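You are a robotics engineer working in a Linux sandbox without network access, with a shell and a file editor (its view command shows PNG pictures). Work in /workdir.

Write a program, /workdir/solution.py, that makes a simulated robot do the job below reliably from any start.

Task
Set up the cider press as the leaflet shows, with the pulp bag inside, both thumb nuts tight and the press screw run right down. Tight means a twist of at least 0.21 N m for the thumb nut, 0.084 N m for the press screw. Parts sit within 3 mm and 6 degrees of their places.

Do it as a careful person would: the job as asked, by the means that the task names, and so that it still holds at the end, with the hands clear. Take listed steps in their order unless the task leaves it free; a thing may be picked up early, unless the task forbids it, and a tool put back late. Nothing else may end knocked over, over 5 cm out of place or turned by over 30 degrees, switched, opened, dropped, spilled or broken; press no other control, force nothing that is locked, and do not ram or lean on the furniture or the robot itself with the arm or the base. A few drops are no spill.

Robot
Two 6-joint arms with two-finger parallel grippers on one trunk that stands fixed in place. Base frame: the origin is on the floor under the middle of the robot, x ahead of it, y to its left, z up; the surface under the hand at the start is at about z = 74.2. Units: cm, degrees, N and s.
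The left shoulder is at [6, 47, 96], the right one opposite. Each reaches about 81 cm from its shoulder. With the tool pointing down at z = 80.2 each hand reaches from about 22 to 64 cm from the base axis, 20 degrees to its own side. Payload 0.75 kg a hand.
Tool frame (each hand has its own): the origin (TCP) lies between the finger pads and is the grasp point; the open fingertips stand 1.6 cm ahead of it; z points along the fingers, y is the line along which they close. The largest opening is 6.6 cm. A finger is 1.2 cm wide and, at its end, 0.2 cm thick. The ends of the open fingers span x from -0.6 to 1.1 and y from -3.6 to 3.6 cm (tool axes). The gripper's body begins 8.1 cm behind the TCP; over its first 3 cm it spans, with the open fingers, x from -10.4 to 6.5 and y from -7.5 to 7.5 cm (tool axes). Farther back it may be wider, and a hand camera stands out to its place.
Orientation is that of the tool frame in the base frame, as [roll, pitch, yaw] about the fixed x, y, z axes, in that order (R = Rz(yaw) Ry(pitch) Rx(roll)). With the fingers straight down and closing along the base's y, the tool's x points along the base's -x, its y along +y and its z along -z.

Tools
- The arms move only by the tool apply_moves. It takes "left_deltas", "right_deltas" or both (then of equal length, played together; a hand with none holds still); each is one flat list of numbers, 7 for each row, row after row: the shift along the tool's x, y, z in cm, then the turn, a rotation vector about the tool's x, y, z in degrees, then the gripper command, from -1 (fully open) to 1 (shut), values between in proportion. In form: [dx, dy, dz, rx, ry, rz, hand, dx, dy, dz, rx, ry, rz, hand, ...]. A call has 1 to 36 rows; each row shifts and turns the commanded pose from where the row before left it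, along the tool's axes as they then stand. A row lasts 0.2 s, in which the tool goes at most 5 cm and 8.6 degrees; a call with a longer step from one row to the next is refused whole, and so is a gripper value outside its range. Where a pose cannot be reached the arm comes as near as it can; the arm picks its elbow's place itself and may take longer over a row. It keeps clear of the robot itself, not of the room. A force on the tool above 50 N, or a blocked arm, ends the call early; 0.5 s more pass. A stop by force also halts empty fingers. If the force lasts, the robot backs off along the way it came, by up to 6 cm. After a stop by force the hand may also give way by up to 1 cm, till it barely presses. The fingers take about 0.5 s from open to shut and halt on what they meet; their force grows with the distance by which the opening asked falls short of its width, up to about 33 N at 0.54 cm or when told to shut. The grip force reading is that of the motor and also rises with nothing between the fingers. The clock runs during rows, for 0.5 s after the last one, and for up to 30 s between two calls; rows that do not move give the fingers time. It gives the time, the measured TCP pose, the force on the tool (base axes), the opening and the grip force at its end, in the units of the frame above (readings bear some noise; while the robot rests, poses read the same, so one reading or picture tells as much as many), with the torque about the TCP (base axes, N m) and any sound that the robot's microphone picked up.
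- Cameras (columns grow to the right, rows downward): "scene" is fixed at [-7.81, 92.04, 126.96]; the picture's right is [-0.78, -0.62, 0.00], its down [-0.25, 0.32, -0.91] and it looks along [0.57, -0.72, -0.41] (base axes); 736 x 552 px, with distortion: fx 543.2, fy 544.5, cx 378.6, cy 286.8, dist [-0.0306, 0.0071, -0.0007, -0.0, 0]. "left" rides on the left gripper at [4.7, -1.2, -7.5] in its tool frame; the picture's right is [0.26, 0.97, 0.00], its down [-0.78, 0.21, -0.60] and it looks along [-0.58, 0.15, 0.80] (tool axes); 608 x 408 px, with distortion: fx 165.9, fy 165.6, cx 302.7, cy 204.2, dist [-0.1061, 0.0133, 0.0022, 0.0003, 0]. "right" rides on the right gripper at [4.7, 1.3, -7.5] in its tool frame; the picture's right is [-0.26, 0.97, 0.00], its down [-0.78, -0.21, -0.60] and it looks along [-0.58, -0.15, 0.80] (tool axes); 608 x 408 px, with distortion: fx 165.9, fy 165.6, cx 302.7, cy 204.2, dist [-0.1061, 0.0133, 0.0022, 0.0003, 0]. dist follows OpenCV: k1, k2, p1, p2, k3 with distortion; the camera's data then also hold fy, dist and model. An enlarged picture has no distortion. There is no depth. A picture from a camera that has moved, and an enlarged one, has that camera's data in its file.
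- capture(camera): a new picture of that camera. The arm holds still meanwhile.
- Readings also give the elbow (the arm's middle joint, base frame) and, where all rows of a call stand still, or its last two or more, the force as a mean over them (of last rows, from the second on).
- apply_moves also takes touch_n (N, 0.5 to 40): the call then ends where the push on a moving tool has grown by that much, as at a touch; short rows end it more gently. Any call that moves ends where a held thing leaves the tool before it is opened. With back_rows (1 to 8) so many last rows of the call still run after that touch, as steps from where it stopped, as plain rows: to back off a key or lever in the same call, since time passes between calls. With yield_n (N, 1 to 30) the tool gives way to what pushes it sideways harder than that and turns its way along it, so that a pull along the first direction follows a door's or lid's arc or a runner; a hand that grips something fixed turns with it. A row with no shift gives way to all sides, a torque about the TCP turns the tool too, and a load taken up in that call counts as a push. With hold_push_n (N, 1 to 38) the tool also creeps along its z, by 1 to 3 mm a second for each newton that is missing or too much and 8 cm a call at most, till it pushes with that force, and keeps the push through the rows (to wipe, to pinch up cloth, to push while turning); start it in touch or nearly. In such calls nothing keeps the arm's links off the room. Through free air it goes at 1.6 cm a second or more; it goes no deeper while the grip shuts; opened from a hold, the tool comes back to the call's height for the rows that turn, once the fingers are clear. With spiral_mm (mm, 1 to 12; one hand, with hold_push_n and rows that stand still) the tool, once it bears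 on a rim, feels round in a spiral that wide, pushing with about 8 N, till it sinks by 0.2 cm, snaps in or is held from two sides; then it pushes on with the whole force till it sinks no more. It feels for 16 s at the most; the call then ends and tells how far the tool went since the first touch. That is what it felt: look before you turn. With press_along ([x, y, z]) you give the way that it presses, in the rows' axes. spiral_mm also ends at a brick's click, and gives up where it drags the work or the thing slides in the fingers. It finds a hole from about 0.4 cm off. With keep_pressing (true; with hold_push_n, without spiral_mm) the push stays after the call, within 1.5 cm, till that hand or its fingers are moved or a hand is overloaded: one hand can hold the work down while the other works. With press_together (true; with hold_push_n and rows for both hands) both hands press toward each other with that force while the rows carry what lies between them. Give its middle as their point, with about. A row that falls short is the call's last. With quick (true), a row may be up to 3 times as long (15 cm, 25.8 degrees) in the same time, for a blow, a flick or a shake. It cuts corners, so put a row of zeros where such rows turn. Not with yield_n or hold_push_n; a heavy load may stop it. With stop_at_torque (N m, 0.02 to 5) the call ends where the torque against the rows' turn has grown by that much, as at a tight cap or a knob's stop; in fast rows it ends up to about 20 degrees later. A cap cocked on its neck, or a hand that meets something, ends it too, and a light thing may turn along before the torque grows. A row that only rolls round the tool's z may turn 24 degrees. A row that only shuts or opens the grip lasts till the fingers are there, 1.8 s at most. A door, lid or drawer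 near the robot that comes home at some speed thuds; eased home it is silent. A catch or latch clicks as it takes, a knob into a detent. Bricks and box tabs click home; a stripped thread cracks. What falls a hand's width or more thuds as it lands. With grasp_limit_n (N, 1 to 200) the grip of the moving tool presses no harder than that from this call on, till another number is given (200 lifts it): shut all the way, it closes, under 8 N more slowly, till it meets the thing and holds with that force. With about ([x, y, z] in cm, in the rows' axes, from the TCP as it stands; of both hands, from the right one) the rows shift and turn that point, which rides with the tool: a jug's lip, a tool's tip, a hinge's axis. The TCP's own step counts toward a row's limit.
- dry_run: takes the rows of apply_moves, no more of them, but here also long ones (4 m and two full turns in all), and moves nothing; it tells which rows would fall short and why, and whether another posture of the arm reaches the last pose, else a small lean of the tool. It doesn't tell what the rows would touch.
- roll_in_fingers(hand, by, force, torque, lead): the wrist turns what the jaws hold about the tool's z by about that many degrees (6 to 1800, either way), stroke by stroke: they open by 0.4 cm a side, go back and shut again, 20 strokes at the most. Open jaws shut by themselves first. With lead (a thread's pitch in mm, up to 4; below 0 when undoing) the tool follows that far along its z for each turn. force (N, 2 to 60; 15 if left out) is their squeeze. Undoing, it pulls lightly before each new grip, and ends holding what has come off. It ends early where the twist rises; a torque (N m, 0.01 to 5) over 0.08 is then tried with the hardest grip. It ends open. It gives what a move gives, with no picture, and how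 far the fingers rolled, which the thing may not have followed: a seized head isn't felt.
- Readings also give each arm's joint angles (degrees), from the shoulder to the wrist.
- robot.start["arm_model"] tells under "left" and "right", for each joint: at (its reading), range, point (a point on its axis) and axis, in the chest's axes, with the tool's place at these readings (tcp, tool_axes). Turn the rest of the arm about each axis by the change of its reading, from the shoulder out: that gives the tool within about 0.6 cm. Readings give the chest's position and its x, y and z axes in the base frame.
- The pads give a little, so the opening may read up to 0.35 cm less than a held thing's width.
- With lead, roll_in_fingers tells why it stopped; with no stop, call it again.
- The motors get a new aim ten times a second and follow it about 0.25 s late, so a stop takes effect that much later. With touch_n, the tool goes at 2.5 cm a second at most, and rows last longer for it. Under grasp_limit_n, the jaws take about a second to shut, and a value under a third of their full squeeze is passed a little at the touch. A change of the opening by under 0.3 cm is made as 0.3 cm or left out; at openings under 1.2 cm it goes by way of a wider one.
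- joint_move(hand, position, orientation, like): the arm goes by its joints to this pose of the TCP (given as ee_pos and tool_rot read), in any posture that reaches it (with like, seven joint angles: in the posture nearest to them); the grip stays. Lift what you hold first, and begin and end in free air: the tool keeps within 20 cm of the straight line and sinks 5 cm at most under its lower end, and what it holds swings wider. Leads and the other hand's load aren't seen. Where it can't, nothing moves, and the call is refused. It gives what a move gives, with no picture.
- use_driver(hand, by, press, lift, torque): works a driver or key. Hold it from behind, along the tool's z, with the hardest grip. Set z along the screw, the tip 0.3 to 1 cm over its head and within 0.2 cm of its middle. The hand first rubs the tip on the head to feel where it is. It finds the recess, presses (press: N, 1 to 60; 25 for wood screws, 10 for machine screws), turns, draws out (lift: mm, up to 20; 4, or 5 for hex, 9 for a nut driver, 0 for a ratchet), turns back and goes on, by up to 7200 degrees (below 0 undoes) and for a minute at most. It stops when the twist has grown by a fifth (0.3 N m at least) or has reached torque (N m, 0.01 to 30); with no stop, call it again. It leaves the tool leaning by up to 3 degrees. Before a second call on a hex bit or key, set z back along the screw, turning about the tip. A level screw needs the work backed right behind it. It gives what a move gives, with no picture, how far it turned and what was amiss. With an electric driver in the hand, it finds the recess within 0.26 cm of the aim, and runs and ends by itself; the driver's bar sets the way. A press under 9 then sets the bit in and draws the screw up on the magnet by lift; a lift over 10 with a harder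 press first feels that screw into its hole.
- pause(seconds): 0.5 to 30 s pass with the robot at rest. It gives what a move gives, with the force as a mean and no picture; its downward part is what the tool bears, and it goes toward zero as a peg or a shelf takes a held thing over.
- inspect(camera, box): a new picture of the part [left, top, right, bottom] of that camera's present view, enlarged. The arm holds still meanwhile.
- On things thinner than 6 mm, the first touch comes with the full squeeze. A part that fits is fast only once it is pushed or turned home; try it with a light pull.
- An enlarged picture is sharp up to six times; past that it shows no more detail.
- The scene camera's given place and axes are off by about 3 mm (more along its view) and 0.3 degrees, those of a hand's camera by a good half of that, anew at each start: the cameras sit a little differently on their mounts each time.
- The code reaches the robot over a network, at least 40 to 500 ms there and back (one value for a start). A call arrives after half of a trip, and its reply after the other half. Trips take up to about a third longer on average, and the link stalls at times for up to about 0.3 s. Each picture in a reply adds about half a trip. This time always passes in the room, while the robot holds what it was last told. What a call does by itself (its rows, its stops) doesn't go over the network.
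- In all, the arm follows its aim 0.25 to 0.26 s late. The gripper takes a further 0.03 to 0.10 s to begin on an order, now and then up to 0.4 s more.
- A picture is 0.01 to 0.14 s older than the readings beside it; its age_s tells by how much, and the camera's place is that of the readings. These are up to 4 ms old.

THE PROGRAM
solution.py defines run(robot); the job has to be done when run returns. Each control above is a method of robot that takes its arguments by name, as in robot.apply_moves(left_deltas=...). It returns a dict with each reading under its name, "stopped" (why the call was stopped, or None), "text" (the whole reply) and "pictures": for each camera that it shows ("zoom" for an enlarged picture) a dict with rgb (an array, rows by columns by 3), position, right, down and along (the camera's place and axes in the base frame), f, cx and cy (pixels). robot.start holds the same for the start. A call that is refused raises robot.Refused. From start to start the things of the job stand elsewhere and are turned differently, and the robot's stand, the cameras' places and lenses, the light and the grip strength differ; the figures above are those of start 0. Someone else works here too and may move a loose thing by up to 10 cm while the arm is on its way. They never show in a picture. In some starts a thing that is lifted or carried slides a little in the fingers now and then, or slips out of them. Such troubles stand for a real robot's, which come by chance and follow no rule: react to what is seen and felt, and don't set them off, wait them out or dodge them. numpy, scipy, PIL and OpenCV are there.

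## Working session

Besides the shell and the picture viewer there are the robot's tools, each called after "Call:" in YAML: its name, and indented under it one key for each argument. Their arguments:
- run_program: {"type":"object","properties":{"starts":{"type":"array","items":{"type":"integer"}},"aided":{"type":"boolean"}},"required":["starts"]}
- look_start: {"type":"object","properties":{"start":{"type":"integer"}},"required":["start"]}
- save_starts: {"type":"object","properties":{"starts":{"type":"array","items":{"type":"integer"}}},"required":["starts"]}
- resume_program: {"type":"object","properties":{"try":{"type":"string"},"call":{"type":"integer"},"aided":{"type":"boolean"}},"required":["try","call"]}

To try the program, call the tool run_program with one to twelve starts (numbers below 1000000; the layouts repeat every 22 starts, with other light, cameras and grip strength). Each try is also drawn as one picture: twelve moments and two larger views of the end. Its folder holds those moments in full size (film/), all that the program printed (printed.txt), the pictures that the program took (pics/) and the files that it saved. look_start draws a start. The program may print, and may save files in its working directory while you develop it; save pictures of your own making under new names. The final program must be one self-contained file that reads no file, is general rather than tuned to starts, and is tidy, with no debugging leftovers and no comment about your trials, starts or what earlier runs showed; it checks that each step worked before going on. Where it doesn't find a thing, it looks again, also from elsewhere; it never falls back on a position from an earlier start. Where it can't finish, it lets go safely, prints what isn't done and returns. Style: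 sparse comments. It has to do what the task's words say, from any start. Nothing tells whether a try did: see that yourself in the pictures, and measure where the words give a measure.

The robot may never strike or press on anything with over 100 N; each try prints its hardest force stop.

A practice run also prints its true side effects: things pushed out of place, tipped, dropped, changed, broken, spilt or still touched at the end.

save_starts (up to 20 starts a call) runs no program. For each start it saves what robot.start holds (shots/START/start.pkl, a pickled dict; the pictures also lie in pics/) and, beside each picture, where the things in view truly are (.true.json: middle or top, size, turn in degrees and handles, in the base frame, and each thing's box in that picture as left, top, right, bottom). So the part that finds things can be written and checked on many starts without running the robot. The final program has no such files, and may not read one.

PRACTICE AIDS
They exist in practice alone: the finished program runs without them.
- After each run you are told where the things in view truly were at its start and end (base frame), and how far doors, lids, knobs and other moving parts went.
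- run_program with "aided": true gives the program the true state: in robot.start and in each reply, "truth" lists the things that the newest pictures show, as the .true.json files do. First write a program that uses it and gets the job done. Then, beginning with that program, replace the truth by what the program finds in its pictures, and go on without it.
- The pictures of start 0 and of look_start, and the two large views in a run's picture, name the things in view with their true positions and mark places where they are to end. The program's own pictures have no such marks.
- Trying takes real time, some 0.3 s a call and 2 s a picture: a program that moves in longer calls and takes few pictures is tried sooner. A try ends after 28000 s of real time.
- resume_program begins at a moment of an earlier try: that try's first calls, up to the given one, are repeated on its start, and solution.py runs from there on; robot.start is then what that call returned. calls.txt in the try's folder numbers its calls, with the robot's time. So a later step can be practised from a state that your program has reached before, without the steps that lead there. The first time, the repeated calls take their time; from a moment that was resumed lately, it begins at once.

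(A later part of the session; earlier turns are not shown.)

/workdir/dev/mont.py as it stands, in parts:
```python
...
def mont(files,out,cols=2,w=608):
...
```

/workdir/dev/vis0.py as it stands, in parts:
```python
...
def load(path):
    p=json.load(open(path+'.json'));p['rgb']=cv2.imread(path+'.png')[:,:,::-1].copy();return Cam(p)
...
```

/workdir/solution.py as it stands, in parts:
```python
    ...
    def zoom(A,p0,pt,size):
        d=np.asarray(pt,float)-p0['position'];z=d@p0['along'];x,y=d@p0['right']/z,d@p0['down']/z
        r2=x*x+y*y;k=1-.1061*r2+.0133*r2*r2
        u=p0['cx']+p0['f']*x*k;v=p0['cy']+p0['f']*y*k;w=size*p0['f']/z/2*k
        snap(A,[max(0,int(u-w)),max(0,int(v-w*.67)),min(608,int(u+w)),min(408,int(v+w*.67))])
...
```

```bash
cd /workdir; cat tmp/m3.py; echo ------; cat tmp/f5.py; echo -----; cat solution.py; cat tmp/truths.py
```

```text
import sys; sys.path.insert(0,'/workdir/dev')
from basefit import *
z4=[f[:-4] for f in sorted(glob.glob('runs/005_start4/pics/*zoom.png'))];z5=[f[:-4] for f in sorted(glob.glob('runs/005_start5/pics/*zoom.png'))]
def place(tr,name,k=0):
    t=[t for t in tr if t['name']==name][k];return frame(rz(t['yaw']),np.r_[t['centre'][:2],t['foot_top_z'][0]])
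tr={0:(pickle.load(open('shots/0/start.pkl','rb')),25.4/26)}
truth={s:json.load(open(f'shots/{s}/pics/000_scene.true.json'))['things']+json.load(open(f'shots/{s}/pics/000_left.true.json'))['things'] for s in(0,4,5)}
SC={0:25.4/26,4:27.6/26,5:26.6/26}
def mk(path,s,name,S,reach=60):
    v=View(loadpic(path));T=place(truth[s],name);best=None
    tr=Trace(v,[(S,T,SC[s])],0)
    if len(tr)<10:print('skip',path);return []
    sh,sc=tr.best_shift(reach,3);a,b=v.rays([tr.uv.mean(0),tr.uv.mean(0)+sh]);v.T=frame(turn(np.cross(b,a)/RAD)@v.T[:3,:3],v.T[:3,3])
    scene='zoom' in path and v.rgb.shape[1]>700
    return [dict(v=v,T=T,s=SC[s],pri=[30]*3+[30]*3 if scene else [1,1,1,1,1,1])]
def hoop(D):
    g=type('g',(),D);return [Rod(6.45,0,g.h,STEEL,holes=[Rod(g.ri,g.h-g.t,g.h,DARK)],creases=True)][:0]+[Rod(6.45,g.h-g.t,g.h,STEEL,holes=[Rod(g.ri,g.h-g.t-.001,g.h+.001,STEEL)]),Rod(6.45,0,g.h-g.t,STEEL,holes=[Rod(6.2,-1,9,HOLE,traced=False)])]
def plate(D):
    g=type('g',(),D);return [Rod(4.575,0,g.t,DARK,creases=True),Rod(g.r,g.t,g.h,DARK,creases=True)]
def beam(D):
    g=type('g',(),D);return [block(13,g.w,0,g.h,RED,holes=[Rod(g.hr,-.001,g.h+.001,HOLE,T=shift(s*g.rp)) for s in(-1,1)],creases=True),Rod(g.br,g.h,g.bh,BRASS,holes=[Rod(g.bi,g.h,g.bh-g.c,HOLE),Rod(g.bi+g.c,g.bh-g.c,g.bh+.001,BRASS,traced=False)])]
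def nut(D):
    g=type('g',(),D);return [Rod(1.45,0,g.h,BRASS,holes=[Rod(g.r,-.001,g.h+.001,HOLE)],creases=True)]
ims=[];P='runs/002_start0/pics/'
for name,model,D,srcs in(('top hoop',hoop,dict(h=1.84,t=.22,ri=4.75),[(P+'009_zoom',0),(z4[-5],4),(z5[12],5),(z5[13],5),(z4[12],4),(z4[13],4)]),
   ('pressing plate',plate,dict(t=.7,r=2.1,h=2.65),[(P+'010_zoom',0),(z4[-3],4),(z5[-3],5),(z5[16],5),(z4[16],4)]),
   ('crossbeam',beam,dict(w=1.45,h=1.55,hr=.47,rp=11.13,br=1.42,bh=1.82,bi=.72,c=.2),[(P+'010_zoom',0),(z5[18],5),(z4[18],4),(z4[19],4)]),
   ('thumb nut',nut,dict(h=1.35,r=.4),[(P+'010_zoom',0),(z4[-2],4),(z4[20],4),(z4[21],4)])):
    V=sum([mk(p,s,name,model(D),90) for p,s in srcs],[])
    bundle(model,D,list(D),V,3,9,prior=1e-4) if 0 else None
    import io,contextlib
    with contextlib.redirect_stdout(io.StringIO()) as o:
        bundle(model,D,list(D),V,5,12,prior=1e-4);D=bundle(model,D,list(D),V,6,3)
    print(name,o.getvalue().split('\n')[-2])
    for e in (V[0],V[1],V[-1]):
        t=Trace(e['v'],[(model(D),e['T'],e['s'])],0);im=overlay(e['v'],[t],2);a=np.maximum(t.uv.min(0)*2-30,0).astype(int);b=(t.uv.max(0)*2+30).astype(int);ims.append(im[a[1]:b[1],a[0]:b[0]])
mont(ims,'tmp/a.png',3,480)
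------
import sys; sys.path.insert(0,'/workdir/dev')
from basefit import *
import kin
from scipy.optimize import least_squares
def torque(K,q):
    T,P,A=K.chain(q);W=P[4];pts=[((P[1]+P[2])/2,.8,1),((P[2]+W)/2,1.0,2),(W+8*T[:3,2]-1*T[:3,0],.9,5)]
    return np.array([sum(m*9.8*np.cross(p-P[j],-UP)@A[j]/100 for p,m,k in pts if j<=k) for j in range(6)])
for run in('005_start5','005_start4'):
    L=pickle.load(open(f'runs/{run}/log.pkl','rb'));out,T,s=pickle.load(open(f'tmp/{run}b.pkl','rb'))
    for h in('left','right'):
        K=kin.Kin(L['start'],h);O=[o for o in out if o['h']==h and not o['zoom']]
        prev=None
        for o in O:
            o['tau']=torque(K,o['q']);o['sg']=np.sign(o['q']-prev) if prev is not None else np.zeros(6);prev=o['q'];o['Fi']=inv(K.fk(o['q']))
            C=np.linalg.inv(o['H'])*1.0;o['W']=np.linalg.cholesky(np.linalg.inv(C+np.diag([.02]*3+[.03]*3)**2)).T
        def pred(x,o):
            dq=x[:6]+x[6:12]*o['tau']+x[12:18]*o['sg']+x[18:24]*np.tanh(o['tau']/.05)
            return K.fk(o['q']+dq)@o['Fi']@o['T0']@nudge(np.eye(4),x[24:30])
        def meas(x,o):
            M=inv(T)@o['T'];M[:3,3]*=1+x[34]/100
            return nudge(T,np.r_[x[30:33],0,0,x[33]])@M
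        for name,use in(('off',[]),('off+flex',[1]),('off+flex+dir',[1,2]),('all',[1,2,3])):
            pri=np.r_[[4]*6,[.5 if 1 in use else 1e-4]*6,[.5 if 2 in use else 1e-4]*6,[.5 if 3 in use else 1e-4]*6,[.15]*3,[.2]*3,.15,.15,.1,.5,1]
            f=lambda x:np.r_[np.concatenate([o['W']@gap(pred(x,o),meas(x,o)) for o in O]),x/pri]
            x=np.zeros(35)
            for it in range(10):
                r0=f(x)
                if it<4:Jm=np.stack([(f(x+1e-4*e)-r0)*1e4 for e in np.eye(35)],1)
                m=(r0[:-35].reshape(-1,6)**2).mean(1);w=np.r_[np.repeat(1/(1+m/np.median(m)/2),6) if it>1 else np.ones(len(m)*6),np.ones(35)]
                x-=np.linalg.solve(Jm.T@(Jm*w[:,None]),Jm.T@(w*r0))
            E=np.array([np.r_[at(pred(x,o)@inv(meas(x,o)),T[:3,3]+4*UP)-T[:3,3]-4*UP,gap(pred(x,o),meas(x,o))[3:]] for o in O])
            print(run,h,name,'med %.2f'%np.median(m),(m>10).sum(),'mad',1.48*np.median(np.abs(E),0))
        print('   off',x[:6],'flex',x[6:12],'\n   dir',x[12:18],'gsign',x[18:24],'\n   mount',x[24:30],'base',x[30:])
-----
import sys; sys.path.insert(0,'/workdir/dev')
from kin import *
def run(robot):
    tr={t['name']:t for t in robot.start['truth']}
    L=Arm(robot,'left');Rr=Arm(robot,'right')
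    log=[]
    def snap(A,box=None):
        r=robot.capture(camera=A.h) if box is None else robot.inspect(camera=A.h,box=box)
        p=list(r['pictures'].values())[0]
        log.append(dict(h=A.h,pic=p,r={k:v for k,v in A.r.items() if k not in('pictures','truth')}))
        return p
    def zoom(A,p0,pt,size):
        d=np.asarray(pt,float)-p0['position'];z=d@p0['along'];x,y=d@p0['right']/z,d@p0['down']/z
        r2=x*x+y*y;k=1-.1061*r2+.0133*r2*r2
        u=p0['cx']+p0['f']*x*k;v=p0['cy']+p0['f']*y*k;w=size*p0['f']/z/2*k
        snap(A,[max(0,int(u-w)),max(0,int(v-w*.67)),min(608,int(u+w)),min(408,int(v+w*.67))])
    b=np.array(tr['press base']['centre']);z0=tr['press base']['foot_top_z'][0]
    rng=np.random.default_rng(1)
    for A,sh in((L,np.array([6,47,96.])),(Rr,np.array([6,-47,96.]))):
        home=A.C.copy()
        for i in range(40):
            for tries in range(2000):
                p=np.r_[b[:2]+rng.uniform(-14,14,2),z0+rng.uniform(23,30)]
                d=unit((p-sh)*[1,1,0]);tilt=rv(rng.normal(0,.25,3)*[1,1,0]+np.cross([0,0,-1],d)*.15)
                R=tilt@rv([0,0,rng.uniform(-1.7,1.7)])@orient([0,0,-1],-d)
                T=frame(R,p);w=p-20*R[:,2]
                c=p+R@[4.7,0,-7.5];v=R.T@(np.r_[b[:2],z0+4]-c);v/=np.linalg.norm(v)
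                q=A.k.ik(T,A.q())
                if np.linalg.norm(w-sh)<58 and -.2<v[0]/v[2]<.45 and abs(v[1]/v[2])<.5 and abs(q[5])<150 and abs(q[3])<80 and np.abs(A.k.fk(q)-T).max()<.01:break
            A.go(T,quiet=True,step=4,ang=8)
            p0=snap(A)
            if i<12: zoom(A,p0,np.r_[b[:2],z0+4],28)
        if A is L:
            for n,h,size in(('top hoop',6,18),('pulp bag',15,14),('pressing plate',6,14),('crossbeam',10,30),('thumb nut',5,7)):
                o=np.array(tr[n]['centre'])
                for yaw in(0,1.2):
                    d=unit((o-sh)*[1,1,0]);R=rv([0,0,yaw])@orient([0,0,-1],-d)
                    A.go(frame(A.C[:3,:3],np.r_[A.C[:2,3],z0+24]),quiet=True)
                    p=np.r_[o[:2],z0+h]-R[:,0]*2
                    A.go(frame(R,np.r_[p[:2],z0+24]),quiet=True,step=4,ang=8);A.go(frame(R,p),quiet=True)
                    p0=snap(A);zoom(A,p0,o,size)
            A.go(frame(A.C[:3,:3],np.r_[A.C[:2,3],z0+24]),quiet=True)
            A.go(frame(home[:3,:3],[30,35,z0+28]),quiet=True)
    pickle.dump(dict(log=log,start=robot.start),open('log.pkl','wb'))
    for n,size in(('press base',30),('press base',16),('top hoop',16),('pulp bag',18),('pressing plate',12),('thumb nut',10),('oak stave',20)):
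        o=np.array(tr[n]['centre'])
        if size==16 and n=='press base':o[2]=z0+3
        try:zoom_at(robot,o,size)
        except Exception as e:print(e)
import pickle, json, numpy as np, cv2, sys
for s in map(int,sys.argv[1:]):
    d=pickle.load(open(f'shots/{s}/start.pkl','rb'))
    print('---',s, d['left_ee_pos'], d['right_ee_pos'], d['chest position'], {k:v for k,v in d['pictures']['scene'].items() if k in('position','along','f')}, d['pictures']['left']['f'], d['pictures']['left']['rgb'].shape)
    seen=[]
    for c in ['scene','left','right']:
        for t in json.load(open(f'shots/{s}/pics/000_{c}.true.json'))['things']:
            t.pop('box',None)
            if t not in seen: seen.append(t)
    st=[t for t in seen if t['name']=='oak stave']
    print('staves',len(st),st[0]['centre'],st[-1]['centre'],st[0]['size'],st[0]['yaw'],st[0]['foot_top_z'])
    for t in seen:
        if t['name']!='oak stave': print('  ',t['name'],t['centre'],t['size'],t['yaw'],t['tilt'],t['foot_top_z'], {k:v for k,v in t.items() if k not in ('name','centre','size','yaw','tilt','foot_top_z')})
```

View /workdir/start0/pics/000_scene.png

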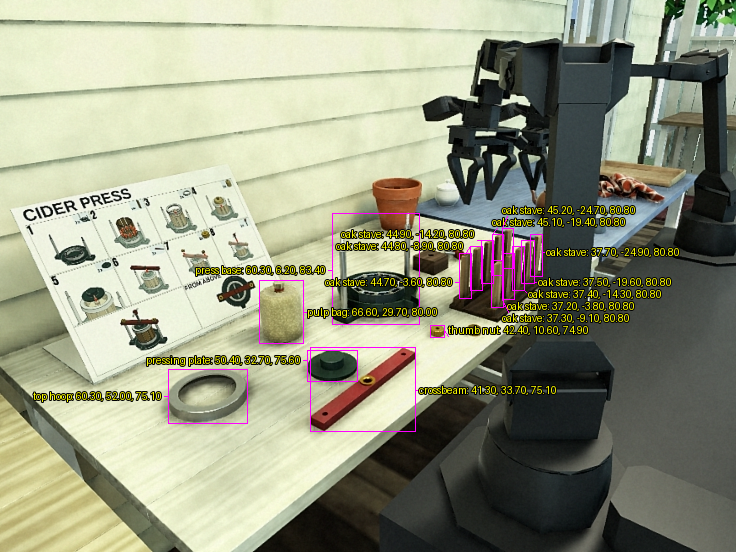

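```bash
cd /workdir; python3 tmp/truths.py 0 1 2 3 4 5 6 7 8 9 10 11 | cut -c1-420 | head -60; ls runs/005_start4/pics | wc -l; ls runs/002_start0/pics
```

```text
--- 0 [31.22, 16.6, 106.29] [33.4, -11.07, 103.3] [-0.03, -0.01, 96.0] {'position': array([ -7.81,  92.04, 126.96]), 'along': array([ 0.5663, -0.7161, -0.408 ]), 'f': 543.2} 165.9 (408, 608, 3)
staves 10 [37.2, -3.8, 80.8] [45.2, -24.7, 80.8] [2.4, 0.9, 11.3] -89.0 [75.2, 86.5]
   press base [60.3, 6.2, 83.4] [25.4, 19.6, 18.3] -91.0 0 [74.2, 92.5] {}
   top hoop [60.3, 52.0, 75.1] [12.6, 12.6, 1.8] 32.0 0 [74.2, 76.0] {}
   pulp bag [66.6, 29.7, 80.0] [8.4, 8.4, 11.6] -49.0 0 [74.2, 85.8] {}
   pressing plate [50.4, 32.7, 75.6] [8.9, 8.9, 2.6] 7.0 0 [74.2, 76.9] {}
   crossbeam [41.3, 33.7, 75.1] [25.4, 2.8, 1.8] -88.0 0 [74.2, 76.0] {}
   thumb nut [42.4, 10.6, 74.9] [2.8, 2.8, 1.3] 137.0 0 [74.2, 75.6] {}
--- 1 [31.61, 15.73, 103.21] [38.1, -16.79, 98.72] [0.01, -0.01, 95.99] {'position': array([ -9.69, 133.84, 138.63]), 'along': array([ 0.373 , -0.8338, -0.4071]), 'f': 730.2} 165.9 (408, 608, 3)
staves 10 [33.3, -12.5, 79.9] [37.9, -34.1, 79.9] [2.4, 0.9, 11.1] -98.0 [74.3, 85.5]
   press base [52.5, 7.9, 82.4] [25.0, 19.3, 18.0] -89.0 0 [73.4, 91.4] {}
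   top hoop [53.6, 55.7, 74.3] [12.4, 12.4, 1.8] 44.0 0 [73.4, 75.2] {}
   pulp bag [58.7, 27.2, 79.1] [8.3, 8.3, 11.4] -85.0 0 [73.4, 84.8] {}
   pressing plate [47.2, 32.5, 74.7] [8.8, 8.8, 2.6] 85.0 0 [73.4, 76.0] {}
   crossbeam [33.4, 32.3, 74.3] [25.0, 2.8, 1.8] 102.0 0 [73.4, 75.2] {}
   thumb nut [32.3, 14.9, 74.1] [2.8, 2.8, 1.3] -19.0 0 [73.4, 74.7] {}
--- 2 [31.1, 16.85, 105.48] [33.25, -11.68, 104.16] [-0.0, -0.0, 96.01] {'position': array([-51.17, 113.  , 137.81]), 'along': array([ 0.6001, -0.6908, -0.4034]), 'f': 730.2} 165.9 (408, 608, 3)
staves 10 [24.3, -15.6, 80.7] [36.2, -35.0, 80.7] [2.5, 1.0, 11.5] -78.0 [75.0, 86.4]
   press base [51.8, 10.3, 83.3] [25.8, 19.9, 18.5] -10.0 0 [74.0, 92.5] {}
   top hoop [26.8, 56.7, 74.9] [12.8, 12.8, 1.8] 154.0 0 [74.0, 75.8] {}
   pulp bag [38.7, 36.7, 79.9] [8.5, 8.5, 11.7] 176.0 0 [74.0, 85.7] {}
   pressing plate [46.5, 57.5, 75.3] [9.1, 9.1, 2.7] 9.0 0 [74.0, 76.7] {}
   crossbeam [22.9, 23.2, 74.9] [25.8, 2.9, 1.8] -76.0 0 [74.0, 75.8] {}
   thumb nut [31.3, -1.0, 74.7] [2.9, 2.9, 1.3] 18.0 0 [74.0, 75.3] {}
--- 3 [34.4, 7.34, 97.07] [35.77, -32.32, 102.64] [-0.0, 0.01, 96.01] {'position': array([-54.88, 189.3 , 180.99]), 'along': array([ 0.4327, -0.807 , -0.4019]), 'f': 730.2} 165.9 (408, 608, 3)
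staves 10 [30.3, -25.0, 81.9] [37.7, -47.5, 81.9] [2.6, 1.0, 12.0] -91.0 [75.9, 87.9]
   press base [54.2, -3.7, 84.6] [26.9, 20.7, 19.3] -90.0 0 [74.9, 94.2] {}
   top hoop [50.4, 35.6, 75.9] [13.3, 13.3, 1.9] 144.0 0 [74.9, 76.8] {}
   pulp bag [58.9, 18.1, 81.0] [8.9, 8.9, 12.3] -170.0 0 [74.9, 87.2] {}
   pressing plate [44.5, 19.7, 76.3] [9.5, 9.5, 2.8] 173.0 0 [74.9, 77.7] {}
   crossbeam [33.9, 24.2, 75.9] [26.9, 3.0, 1.9] -86.0 0 [74.9, 76.8] {}
   thumb nut [36.7, 4.1, 75.6] [3.0, 3.0, 1.4] -29.0 0 [74.9, 76.3] {}
--- 4 [34.86, 4.8, 96.95] [32.48, -34.32, 110.06] [-0.01, 0.01, 96.01] {'position': array([  3.18, 130.57, 133.26]), 'along': array([ 0.3006, -0.888 , -0.348 ]), 'f': 730.2} 165.9 (408, 608, 3)
staves 10 [26.7, -26.6, 82.0] [36.8, -48.8, 82.0] [2.7, 1.0, 12.3] -85.0 [75.8, 88.1]
   press base [46.7, -2.8, 84.7] [27.6, 21.3, 19.8] -91.0 0 [74.8, 94.7] {}
   top hoop [46.6, 34.9, 75.8] [13.7, 13.7, 1.9] 5.0 0 [74.8, 76.8] {}
   pulp bag [59.6, 17.7, 81.1] [9.1, 9.1, 12.6] -82.0 0 [74.8, 87.4] {}
   pressing plate [45.3, 19.5, 76.3] [9.7, 9.7, 2.9] -93.0 0 [74.8, 77.7] {}
   crossbeam [33.1, 30.6, 75.8] [27.6, 3.1, 1.9] 85.0 0 [74.8, 76.8] {}
   thumb nut [31.0, 4.8, 75.5] [3.1, 3.1, 1.4] -114.0 0 [74.8, 76.3] {}
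--- 5 [33.81, 9.8, 98.35] [34.23, -28.34, 108.13] [0.0, -0.01, 96.0] {'position': array([ -3.81, -78.44, 127.22]), 'along': array([ 0.467 ,  0.7523, -0.4648]), 'f': 678.1} 165.9 (408, 608, 3)
staves 10 [26.6, -23.2, 80.4] [39.3, -43.0, 80.4] [2.6, 1.0, 11.8] -77.0 [74.5, 86.3]
   press base [42.0, 2.3, 83.1] [26.6, 20.5, 19.1] -95.0 0 [73.5, 92.6] {}
   top hoop [44.8, 45.0, 74.4] [13.2, 13.2, 1.9] -153.0 0 [73.5, 75.4] {}
   pulp bag [54.1, 25.0, 79.6] [8.8, 8.8, 12.1] -54.0 0 [73.5, 85.6] {}
   pressing plate [39.8, 23.9, 74.9] [9.4, 9.4, 2.8] -113.0 0 [73.5, 76.3] {}
   crossbeam [28.0, 36.8, 74.4] [26.6, 3.0, 1.9] 92.0 0 [73.5, 75.4] {}
   thumb nut [27.8, 9.9, 74.2] [3.0, 3.0, 1.4] -16.0 0 [73.5, 74.9] {}
--- 6 [34.41, 7.29, 103.54] [34.53, -23.42, 103.88] [0.01, -0.01, 96.01] {'position': array([  5.32,  89.64, 121.48]), 'along': array([ 0.407 , -0.8149, -0.4126]), 'f': 592.4} 165.9 (408, 608, 3)
staves 10 [35.1, -22.6, 80.1] [39.8, -44.3, 80.1] [2.4, 0.9, 11.2] -97.0 [74.5, 85.7]
   press base [51.4, 2.2, 82.7] [25.2, 19.4, 18.1] -104.0 0 [73.6, 91.7] {}
   top hoop [54.2, 41.3, 74.5] [12.5, 12.5, 1.8] 59.0 0 [73.6, 75.4] {}
   pulp bag [56.0, 26.7, 79.3] [8.3, 8.3, 11.5] -90.0 0 [73.6, 85.1] {}
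   pressing plate [38.8, 37.8, 74.9] [8.9, 8.9, 2.6] 94.0 0 [73.6, 76.2] {}
   crossbeam [28.5, 31.9, 74.5] [25.2, 2.8, 1.8] -86.0 0 [73.6, 75.4] {}
   thumb nut [34.3, 13.6, 74.3] [2.8, 2.8, 1.3] -140.0 0 [73.6, 74.9] {}
--- 7 [28.11, 6.27, 105.33] [36.16, -20.67, 99.65] [0.02, -0.01, 96.01] {'position': array([ 17.17, 124.46, 146.54]), 'along': array([ 0.267 , -0.8376, -0.4766]), 'f': 730.2} 165.9 (408, 608, 3)
staves 10 [30.8, -21.7, 80.4] [37.5, -42.9, 80.4] [2.4, 0.9, 11.2] -92.0 [74.8, 86.0]
   press base [46.3, -2.0, 82.9] [25.2, 19.4, 18.1] -87.0 0 [73.8, 92.0] {}
   top hoop [52.3, 40.2, 74.7] [12.5, 12.5, 1.8] 111.0 0 [73.9, 75.6] {}
268
000_left.json
000_left.png
000_right.json
000_right.png
000_scene.json
000_scene.png
001_zoom.json
001_zoom.png
002_zoom.json
002_zoom.png
003_zoom.json
003_zoom.png
004_zoom.json
004_zoom.png
005_zoom.json
005_zoom.png
006_zoom.json
006_zoom.png
007_zoom.json
007_zoom.png
008_zoom.json
008_zoom.png
009_zoom.json
009_zoom.png
010_zoom.json
010_zoom.png
```

```bash
cd /workdir; python3 -c "
import pickle
d=pickle.load(open('shots/0/start.pkl','rb'))
for h in ('left','right'):
    for k,v in d['arm_model'][h].items(): print(h,k,v)
print([k for k in d]); print(d['text'][:1500])
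print({k:v for k,v in d['pictures']['left'].items() if k!='rgb'})
L=pickle.load(open('runs/005_start4/log.pkl','rb'))
print({k:v for k,v in L['log'][0]['pic'].items() if k!='rgb'});print({k:v for k,v in L['log'][1]['pic'].items() if k!='rgb'})
print(L['log'][0]['r']['text'])
"; cat runs/005_start4/calls.txt | head -8 | cut -c1-250
```

```text
left at [50.32, 7.59, 0.0, 79.94, 0.0, 93.49, 50.06]
left range [[-175.0, 175.0], [-104.0, 70.0], [0.0, 0.0], [2.0, 178.0], [-175.0, 175.0], [-105.0, 126.0], [-175.0, 175.0]]
left point [[6.0, 47.0, -4.8], [6.0, 47.0, 0.0], [6.0, 47.0, 0.0], [12.3, 39.41, 28.95], [25.06, 24.03, 29.81], [31.44, 16.34, 30.25], [31.32, 16.49, 19.77]]
left axis [[0.0, 0.0, -1.0], [0.7696, 0.6385, 0.0], [0.0, 0.0, 0.0], [0.7696, 0.6385, 0.0], [-0.638, 0.7689, -0.0432], [0.7696, 0.6385, -0.0001], [0.0114, -0.0136, 0.9998]]
left slides [False, False, False, False, False, False, False]
left tcp [31.22, 16.61, 10.28]
left tool_axes [[-0.9999, 0.0036, 0.0107], [0.0037, 0.9999, 0.0136], [-0.0106, 0.0136, -0.9999]]
right at [52.64, 19.32, 0.0, 68.91, 0.04, 92.8, 52.34]
right range [[-175.0, 175.0], [-104.0, 70.0], [0.0, 0.0], [2.0, 178.0], [-175.0, 175.0], [-105.0, 126.0], [-175.0, 175.0]]
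right point [[6.0, -47.0, -4.81], [6.0, -47.0, 0.0], [6.0, -47.0, 0.0], [15.43, -34.64, 26.34], [27.56, -18.75, 26.95], [33.63, -10.81, 27.26], [33.51, -10.95, 16.79]]
right axis [[0.0, 0.0, 1.0], [-0.7949, 0.6068, 0.0], [0.0, 0.0, 0.0], [-0.7949, 0.6068, 0.0], [0.6065, 0.7945, 0.0307], [-0.7949, 0.6068, 0.0008], [-0.0116, -0.0139, -0.9998]]
right slides [False, False, False, False, False, False, False]
right tcp [33.4, -11.08, 7.29]
right tool_axes [[-0.9999, -0.0045, 0.0108], [-0.0046, 0.9999, -0.0138], [-0.0108, -0.0139, -0.9998]]
['stopped', 'text', 'time', 'left_ee_pos', 'left_tool_rot', 'left_wrist_force', 'left_moment', 'left_opening', 'left_grasp_force', 'left_joint angles', 'left_elbow', 'right_ee_pos', 'right_tool_rot', 'right_wrist_force', 'right_moment', 'right_opening', 'right_grasp_force', 'right_joint angles', 'right_elbow', 'chest position', 'chest axes', 'pictures', 'arm_model']
time: 0.0
left_ee_pos: [31.22, 16.6, 106.29]
left_tool_rot: [179.2, -0.6, 179.8]
left_wrist_force: [-0.5, 0.1, -0.2]
left_moment: [-0.02, -0.02, 0.03]
left_opening: 6.61
left_grasp_force: 0.3
left_joint angles: [50.3, 7.6, 0.0, 79.9, 0.0, 93.5, 50.1]
left_elbow: [12.29, 39.39, 125.0]
right_ee_pos: [33.4, -11.07, 103.3]
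right_tool_rot: [-179.2, -0.6, -179.7]
right_wrist_force: [0.2, 0.5, -1.0]
right_moment: [-0.01, 0.0, -0.01]
right_opening: 6.61
right_grasp_force: 0.1
right_joint angles: [52.6, 19.3, 0.0, 68.9, 0.0, 92.8, 52.3]
right_elbow: [15.42, -34.6, 122.29]
chest position: [-0.03, -0.01, 96.0]
chest axes: [[1.0, 0.0003, 0.0], [-0.0003, 1.0, 0.0], [0.0, 0.0, 1.0]]
{'position': array([ 26.59,  15.29, 113.84]), 'right': array([-0.2539,  0.9671,  0.0159]), 'down': array([0.7832, 0.1959, 0.59  ]), 'along': array([ 0.5676,  0.1624, -0.8072]), 'f': 165.9, 'cx': 302.7, 'cy': 204.2, 'fy': 165.6, 'dist': array([-0.1061,  0.0133,  0.0022,  0.0003,  0.    ]), 'model': 'radial', 'age_s': 0.031}
{'position': array([ 44.09,  10.67, 107.44]), 'right': array([-0.6148,  0.7434, -0.2637]), 'down': array([0.693 , 0.6687, 0.2696]), 'along': array([ 0.3766, -0.017 , -0.9262]), 'f': 165.9, 'cx': 302.7, 'cy': 204.2, 'fy': 165.6, 'dist': array([-0.1061,  0.0133,  0.0022,  0.0003,  0.    ]), 'model': 'radial', 'age_s': 0.043}
{'position': array([ 44.07,  10.64, 107.46]), 'right': array([-0.6145,  0.7434, -0.2642]), 'down': array([0.6935, 0.6686, 0.2685]), 'along': array([ 0.3761, -0.0182, -0.9264]), 'f': 516.2, 'cx': 393.3, 'cy': 510.5, 'age_s': 0.043}
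time: 1.6
left_ee_pos: [47.06, 10.19, 99.0]
left_tool_rot: [-159.5, -14.9, -160.8]
left_wrist_force: [-3.3, 2.3, -0.8]
left_moment: [0.01, -0.03, -0.02]
left_opening: 6.6
left_grasp_force: 0.0
left_joint angles: [33.5, 34.5, 0.0, 56.0, 24.1, 81.9, 53.5]
left_elbow: [24.3, 34.91, 117.39]
right_ee_pos: [32.49, -34.31, 110.06]
right_tool_rot: [-179.8, -0.8, -179.9]
right_wrist_force: [-0.3, 0.5, 0.8]
right_moment: [0.03, 0.12, -0.03]
right_opening: 6.6
right_grasp_force: 0.1
right_joint angles: [25.5, -11.4, 0.0, 94.8, 0.2, 97.5, 25.3]
right_elbow: [5.92, -47.1, 126.61]
left joints allow a turn about the tool's z of: [220.0, -120.0]
chest position: [-0.01, 0.01, 96.01]
chest axes: [[1.0, 0.0, 0.0], [0.0, 1.0, 0.0], [0.0, 0.0, 1.0]]
1 1.6 s apply_moves
2 1.7 s capture
3 1.8 s inspect
4 5.5 s apply_moves
5 5.5 s capture
6 5.6 s inspect
7 7.8 s apply_moves
8 7.8 s capture
```

```bash
cd /workdir; cat dev/mont.py; python3 dev/mont.py 3 500 runs/002_start0/pics/00[1-8]_zoom.png $(ls runs/005_start4/pics/*zoom.png | tail -1)
```

```text
import sys,cv2,numpy as np,glob,os
def mont(files,out,cols=2,w=608):
    ims=[]
    for f in files:
        im=cv2.imread(f) if isinstance(f,str) else f
        h=int(w*408/608)
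        s=min(w/im.shape[1],h/im.shape[0]);im=cv2.resize(im,None,fx=s,fy=s,interpolation=cv2.INTER_AREA)
        c=np.zeros((h,w,3),np.uint8);c[:im.shape[0],:im.shape[1]]=im[:h,:w]
        if isinstance(f,str): cv2.putText(c,os.path.basename(f)[:-4],(4,h-6),0,.5,(0,255,255),1)
        ims.append(c)
    while len(ims)%cols: ims.append(np.zeros_like(ims[0]))
    cv2.imwrite(out,np.vstack([np.hstack(ims[i:i+cols]) for i in range(0,len(ims),cols)]))
if __name__=='__main__':
    a=sys.argv[1:];cols=int(a[0]);w=int(a[1]);mont(a[2:],'/workdir/tmp/a.png',cols,w)
```

View /workdir/tmp/a.png

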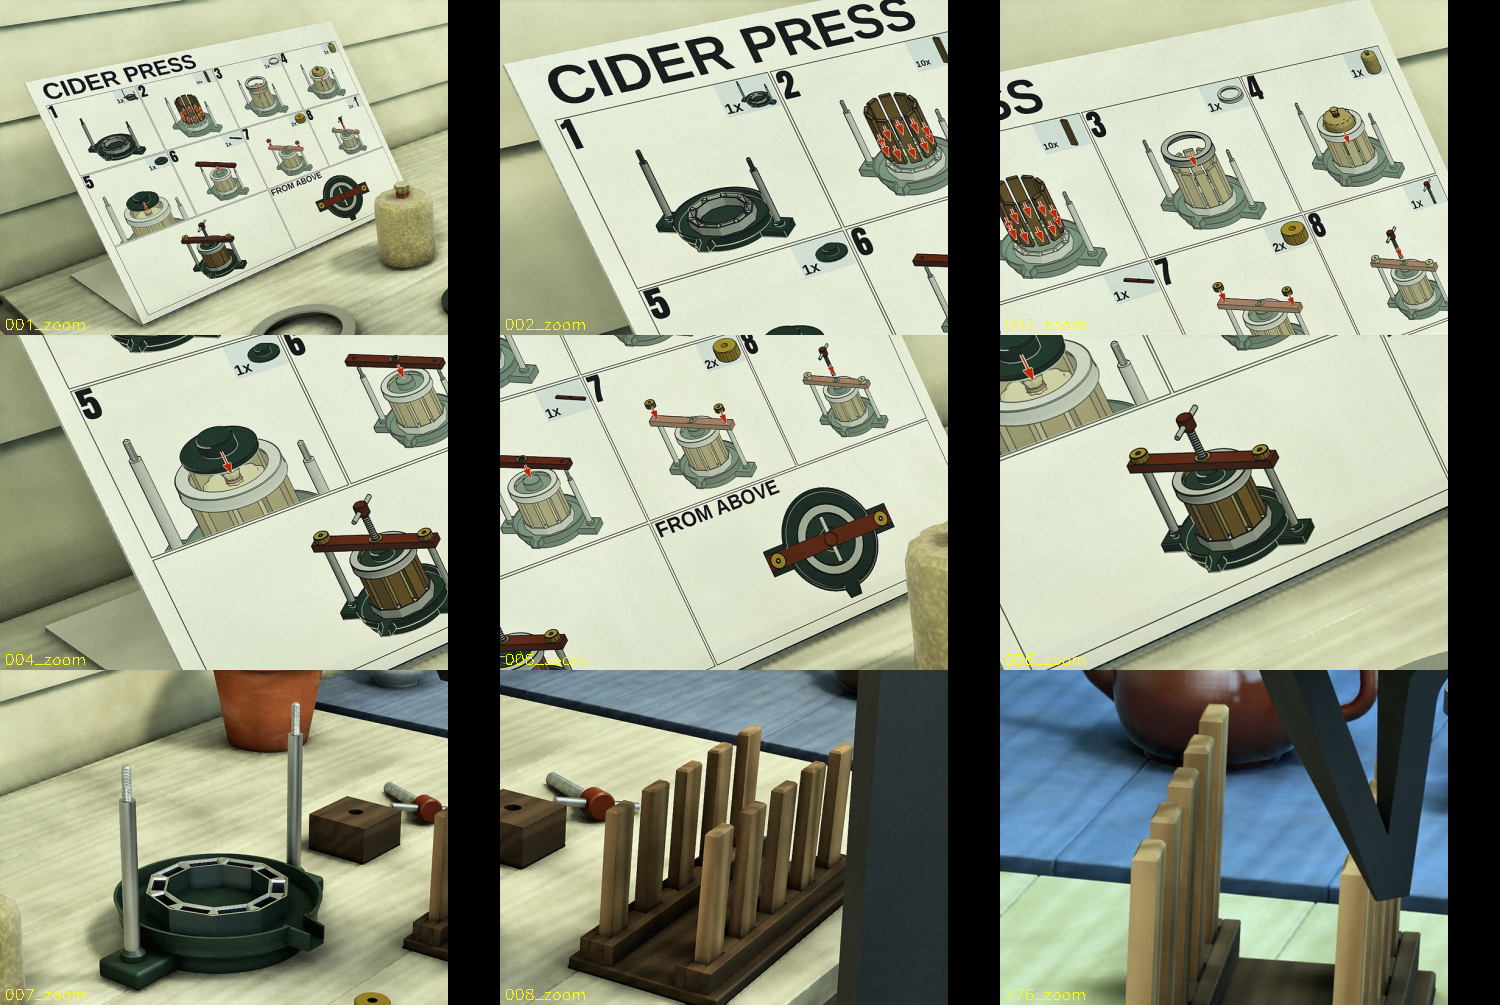

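```bash
cd /workdir; sed -e "s/(('off',\[\]),('off+flex',\[1\]),('off+flex+dir',\[1,2\]),('all',\[1,2,3\]))/(('off',[]),('off+flex',[1]))/" tmp/f5.py > tmp/f6.py; python3 tmp/f6.py
```

```text
005_start5 left off med 0.81 0 mad [0.03 0.03 0.05 0.27 0.19 0.16]
005_start5 left off+flex med 0.77 0 mad [0.03 0.04 0.05 0.27 0.18 0.16]
   off [-1.12 -0.33 -0.3   2.3   2.36 -4.83] flex [ 0.    0.02 -0.02 -0.03 -0.03 -0.41] 
   dir [ 0.  0.  0. -0. -0.  0.] gsign [ 0. -0. -0.  0.  0. -0.] 
   mount [ 0.23  0.14 -0.06 -0.03  0.04 -0.  ] base [-0.22  0.15  0.04  0.72 -0.69]
005_start5 right off med 1.22 2 mad [0.04 0.06 0.09 0.19 0.22 0.15]
005_start5 right off+flex med 1.09 2 mad [0.04 0.06 0.08 0.17 0.23 0.15]
   off [-0.56  0.3   0.79 -0.03  2.45 -1.55] flex [ 0.   -0.01 -0.24 -0.14  0.01  0.16] 
   dir [ 0.  0. -0. -0.  0.  0.] gsign [0. 0. 0. 0. 0. 0.] 
   mount [ 0.18  0.04 -0.1  -0.19  0.04 -0.03] base [-0.24 -0.3  -0.04 -0.13 -0.72]
005_start4 left off med 0.93 2 mad [0.04 0.04 0.07 0.22 0.26 0.19]
005_start4 left off+flex med 0.92 2 mad [0.03 0.04 0.09 0.23 0.24 0.19]
   off [-0.16 -0.39 -0.06  1.9  -2.19  6.48] flex [ 0.    0.02  0.09  0.03 -0.3  -0.25] 
   dir [ 0.  0. -0. -0.  0. -0.] gsign [ 0. -0. -0. -0. -0. -0.] 
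   mount [ 0.03  0.11 -0.24 -0.22  0.16  0.07] base [ 0.29 -0.27 -0.   -0.67 -1.28]
005_start4 right off med 0.68 0 mad [0.03 0.03 0.04 0.16 0.14 0.14]
005_start4 right off+flex med 0.70 0 mad [0.03 0.03 0.04 0.15 0.14 0.15]
   off [ 0.49  0.39  0.87 -2.09  0.55  0.7 ] flex [ 0.   -0.02 -0.18 -0.16  0.06 -0.07] 
   dir [ 0.  0. -0. -0.  0. -0.] gsign [ 0.  0.  0.  0.  0. -0.] 
   mount [ 0.02 -0.09 -0.03 -0.04  0.1   0.07] base [-0.2  -0.21 -0.1  -0.   -0.57]
```

```bash
cd /workdir; python3 - <<'E'
import cv2,glob
z5=sorted(glob.glob('runs/005_start5/pics/*zoom.png'));z4=sorted(glob.glob('runs/005_start4/pics/*zoom.png'))
import sys; sys.path.insert(0,'dev')
from mont import mont
mont([z5[24],z5[27],z4[24],z4[28],z5[-1],z5[-4]],'tmp/a.png',3,600)
E
```

```text
(no output)
```

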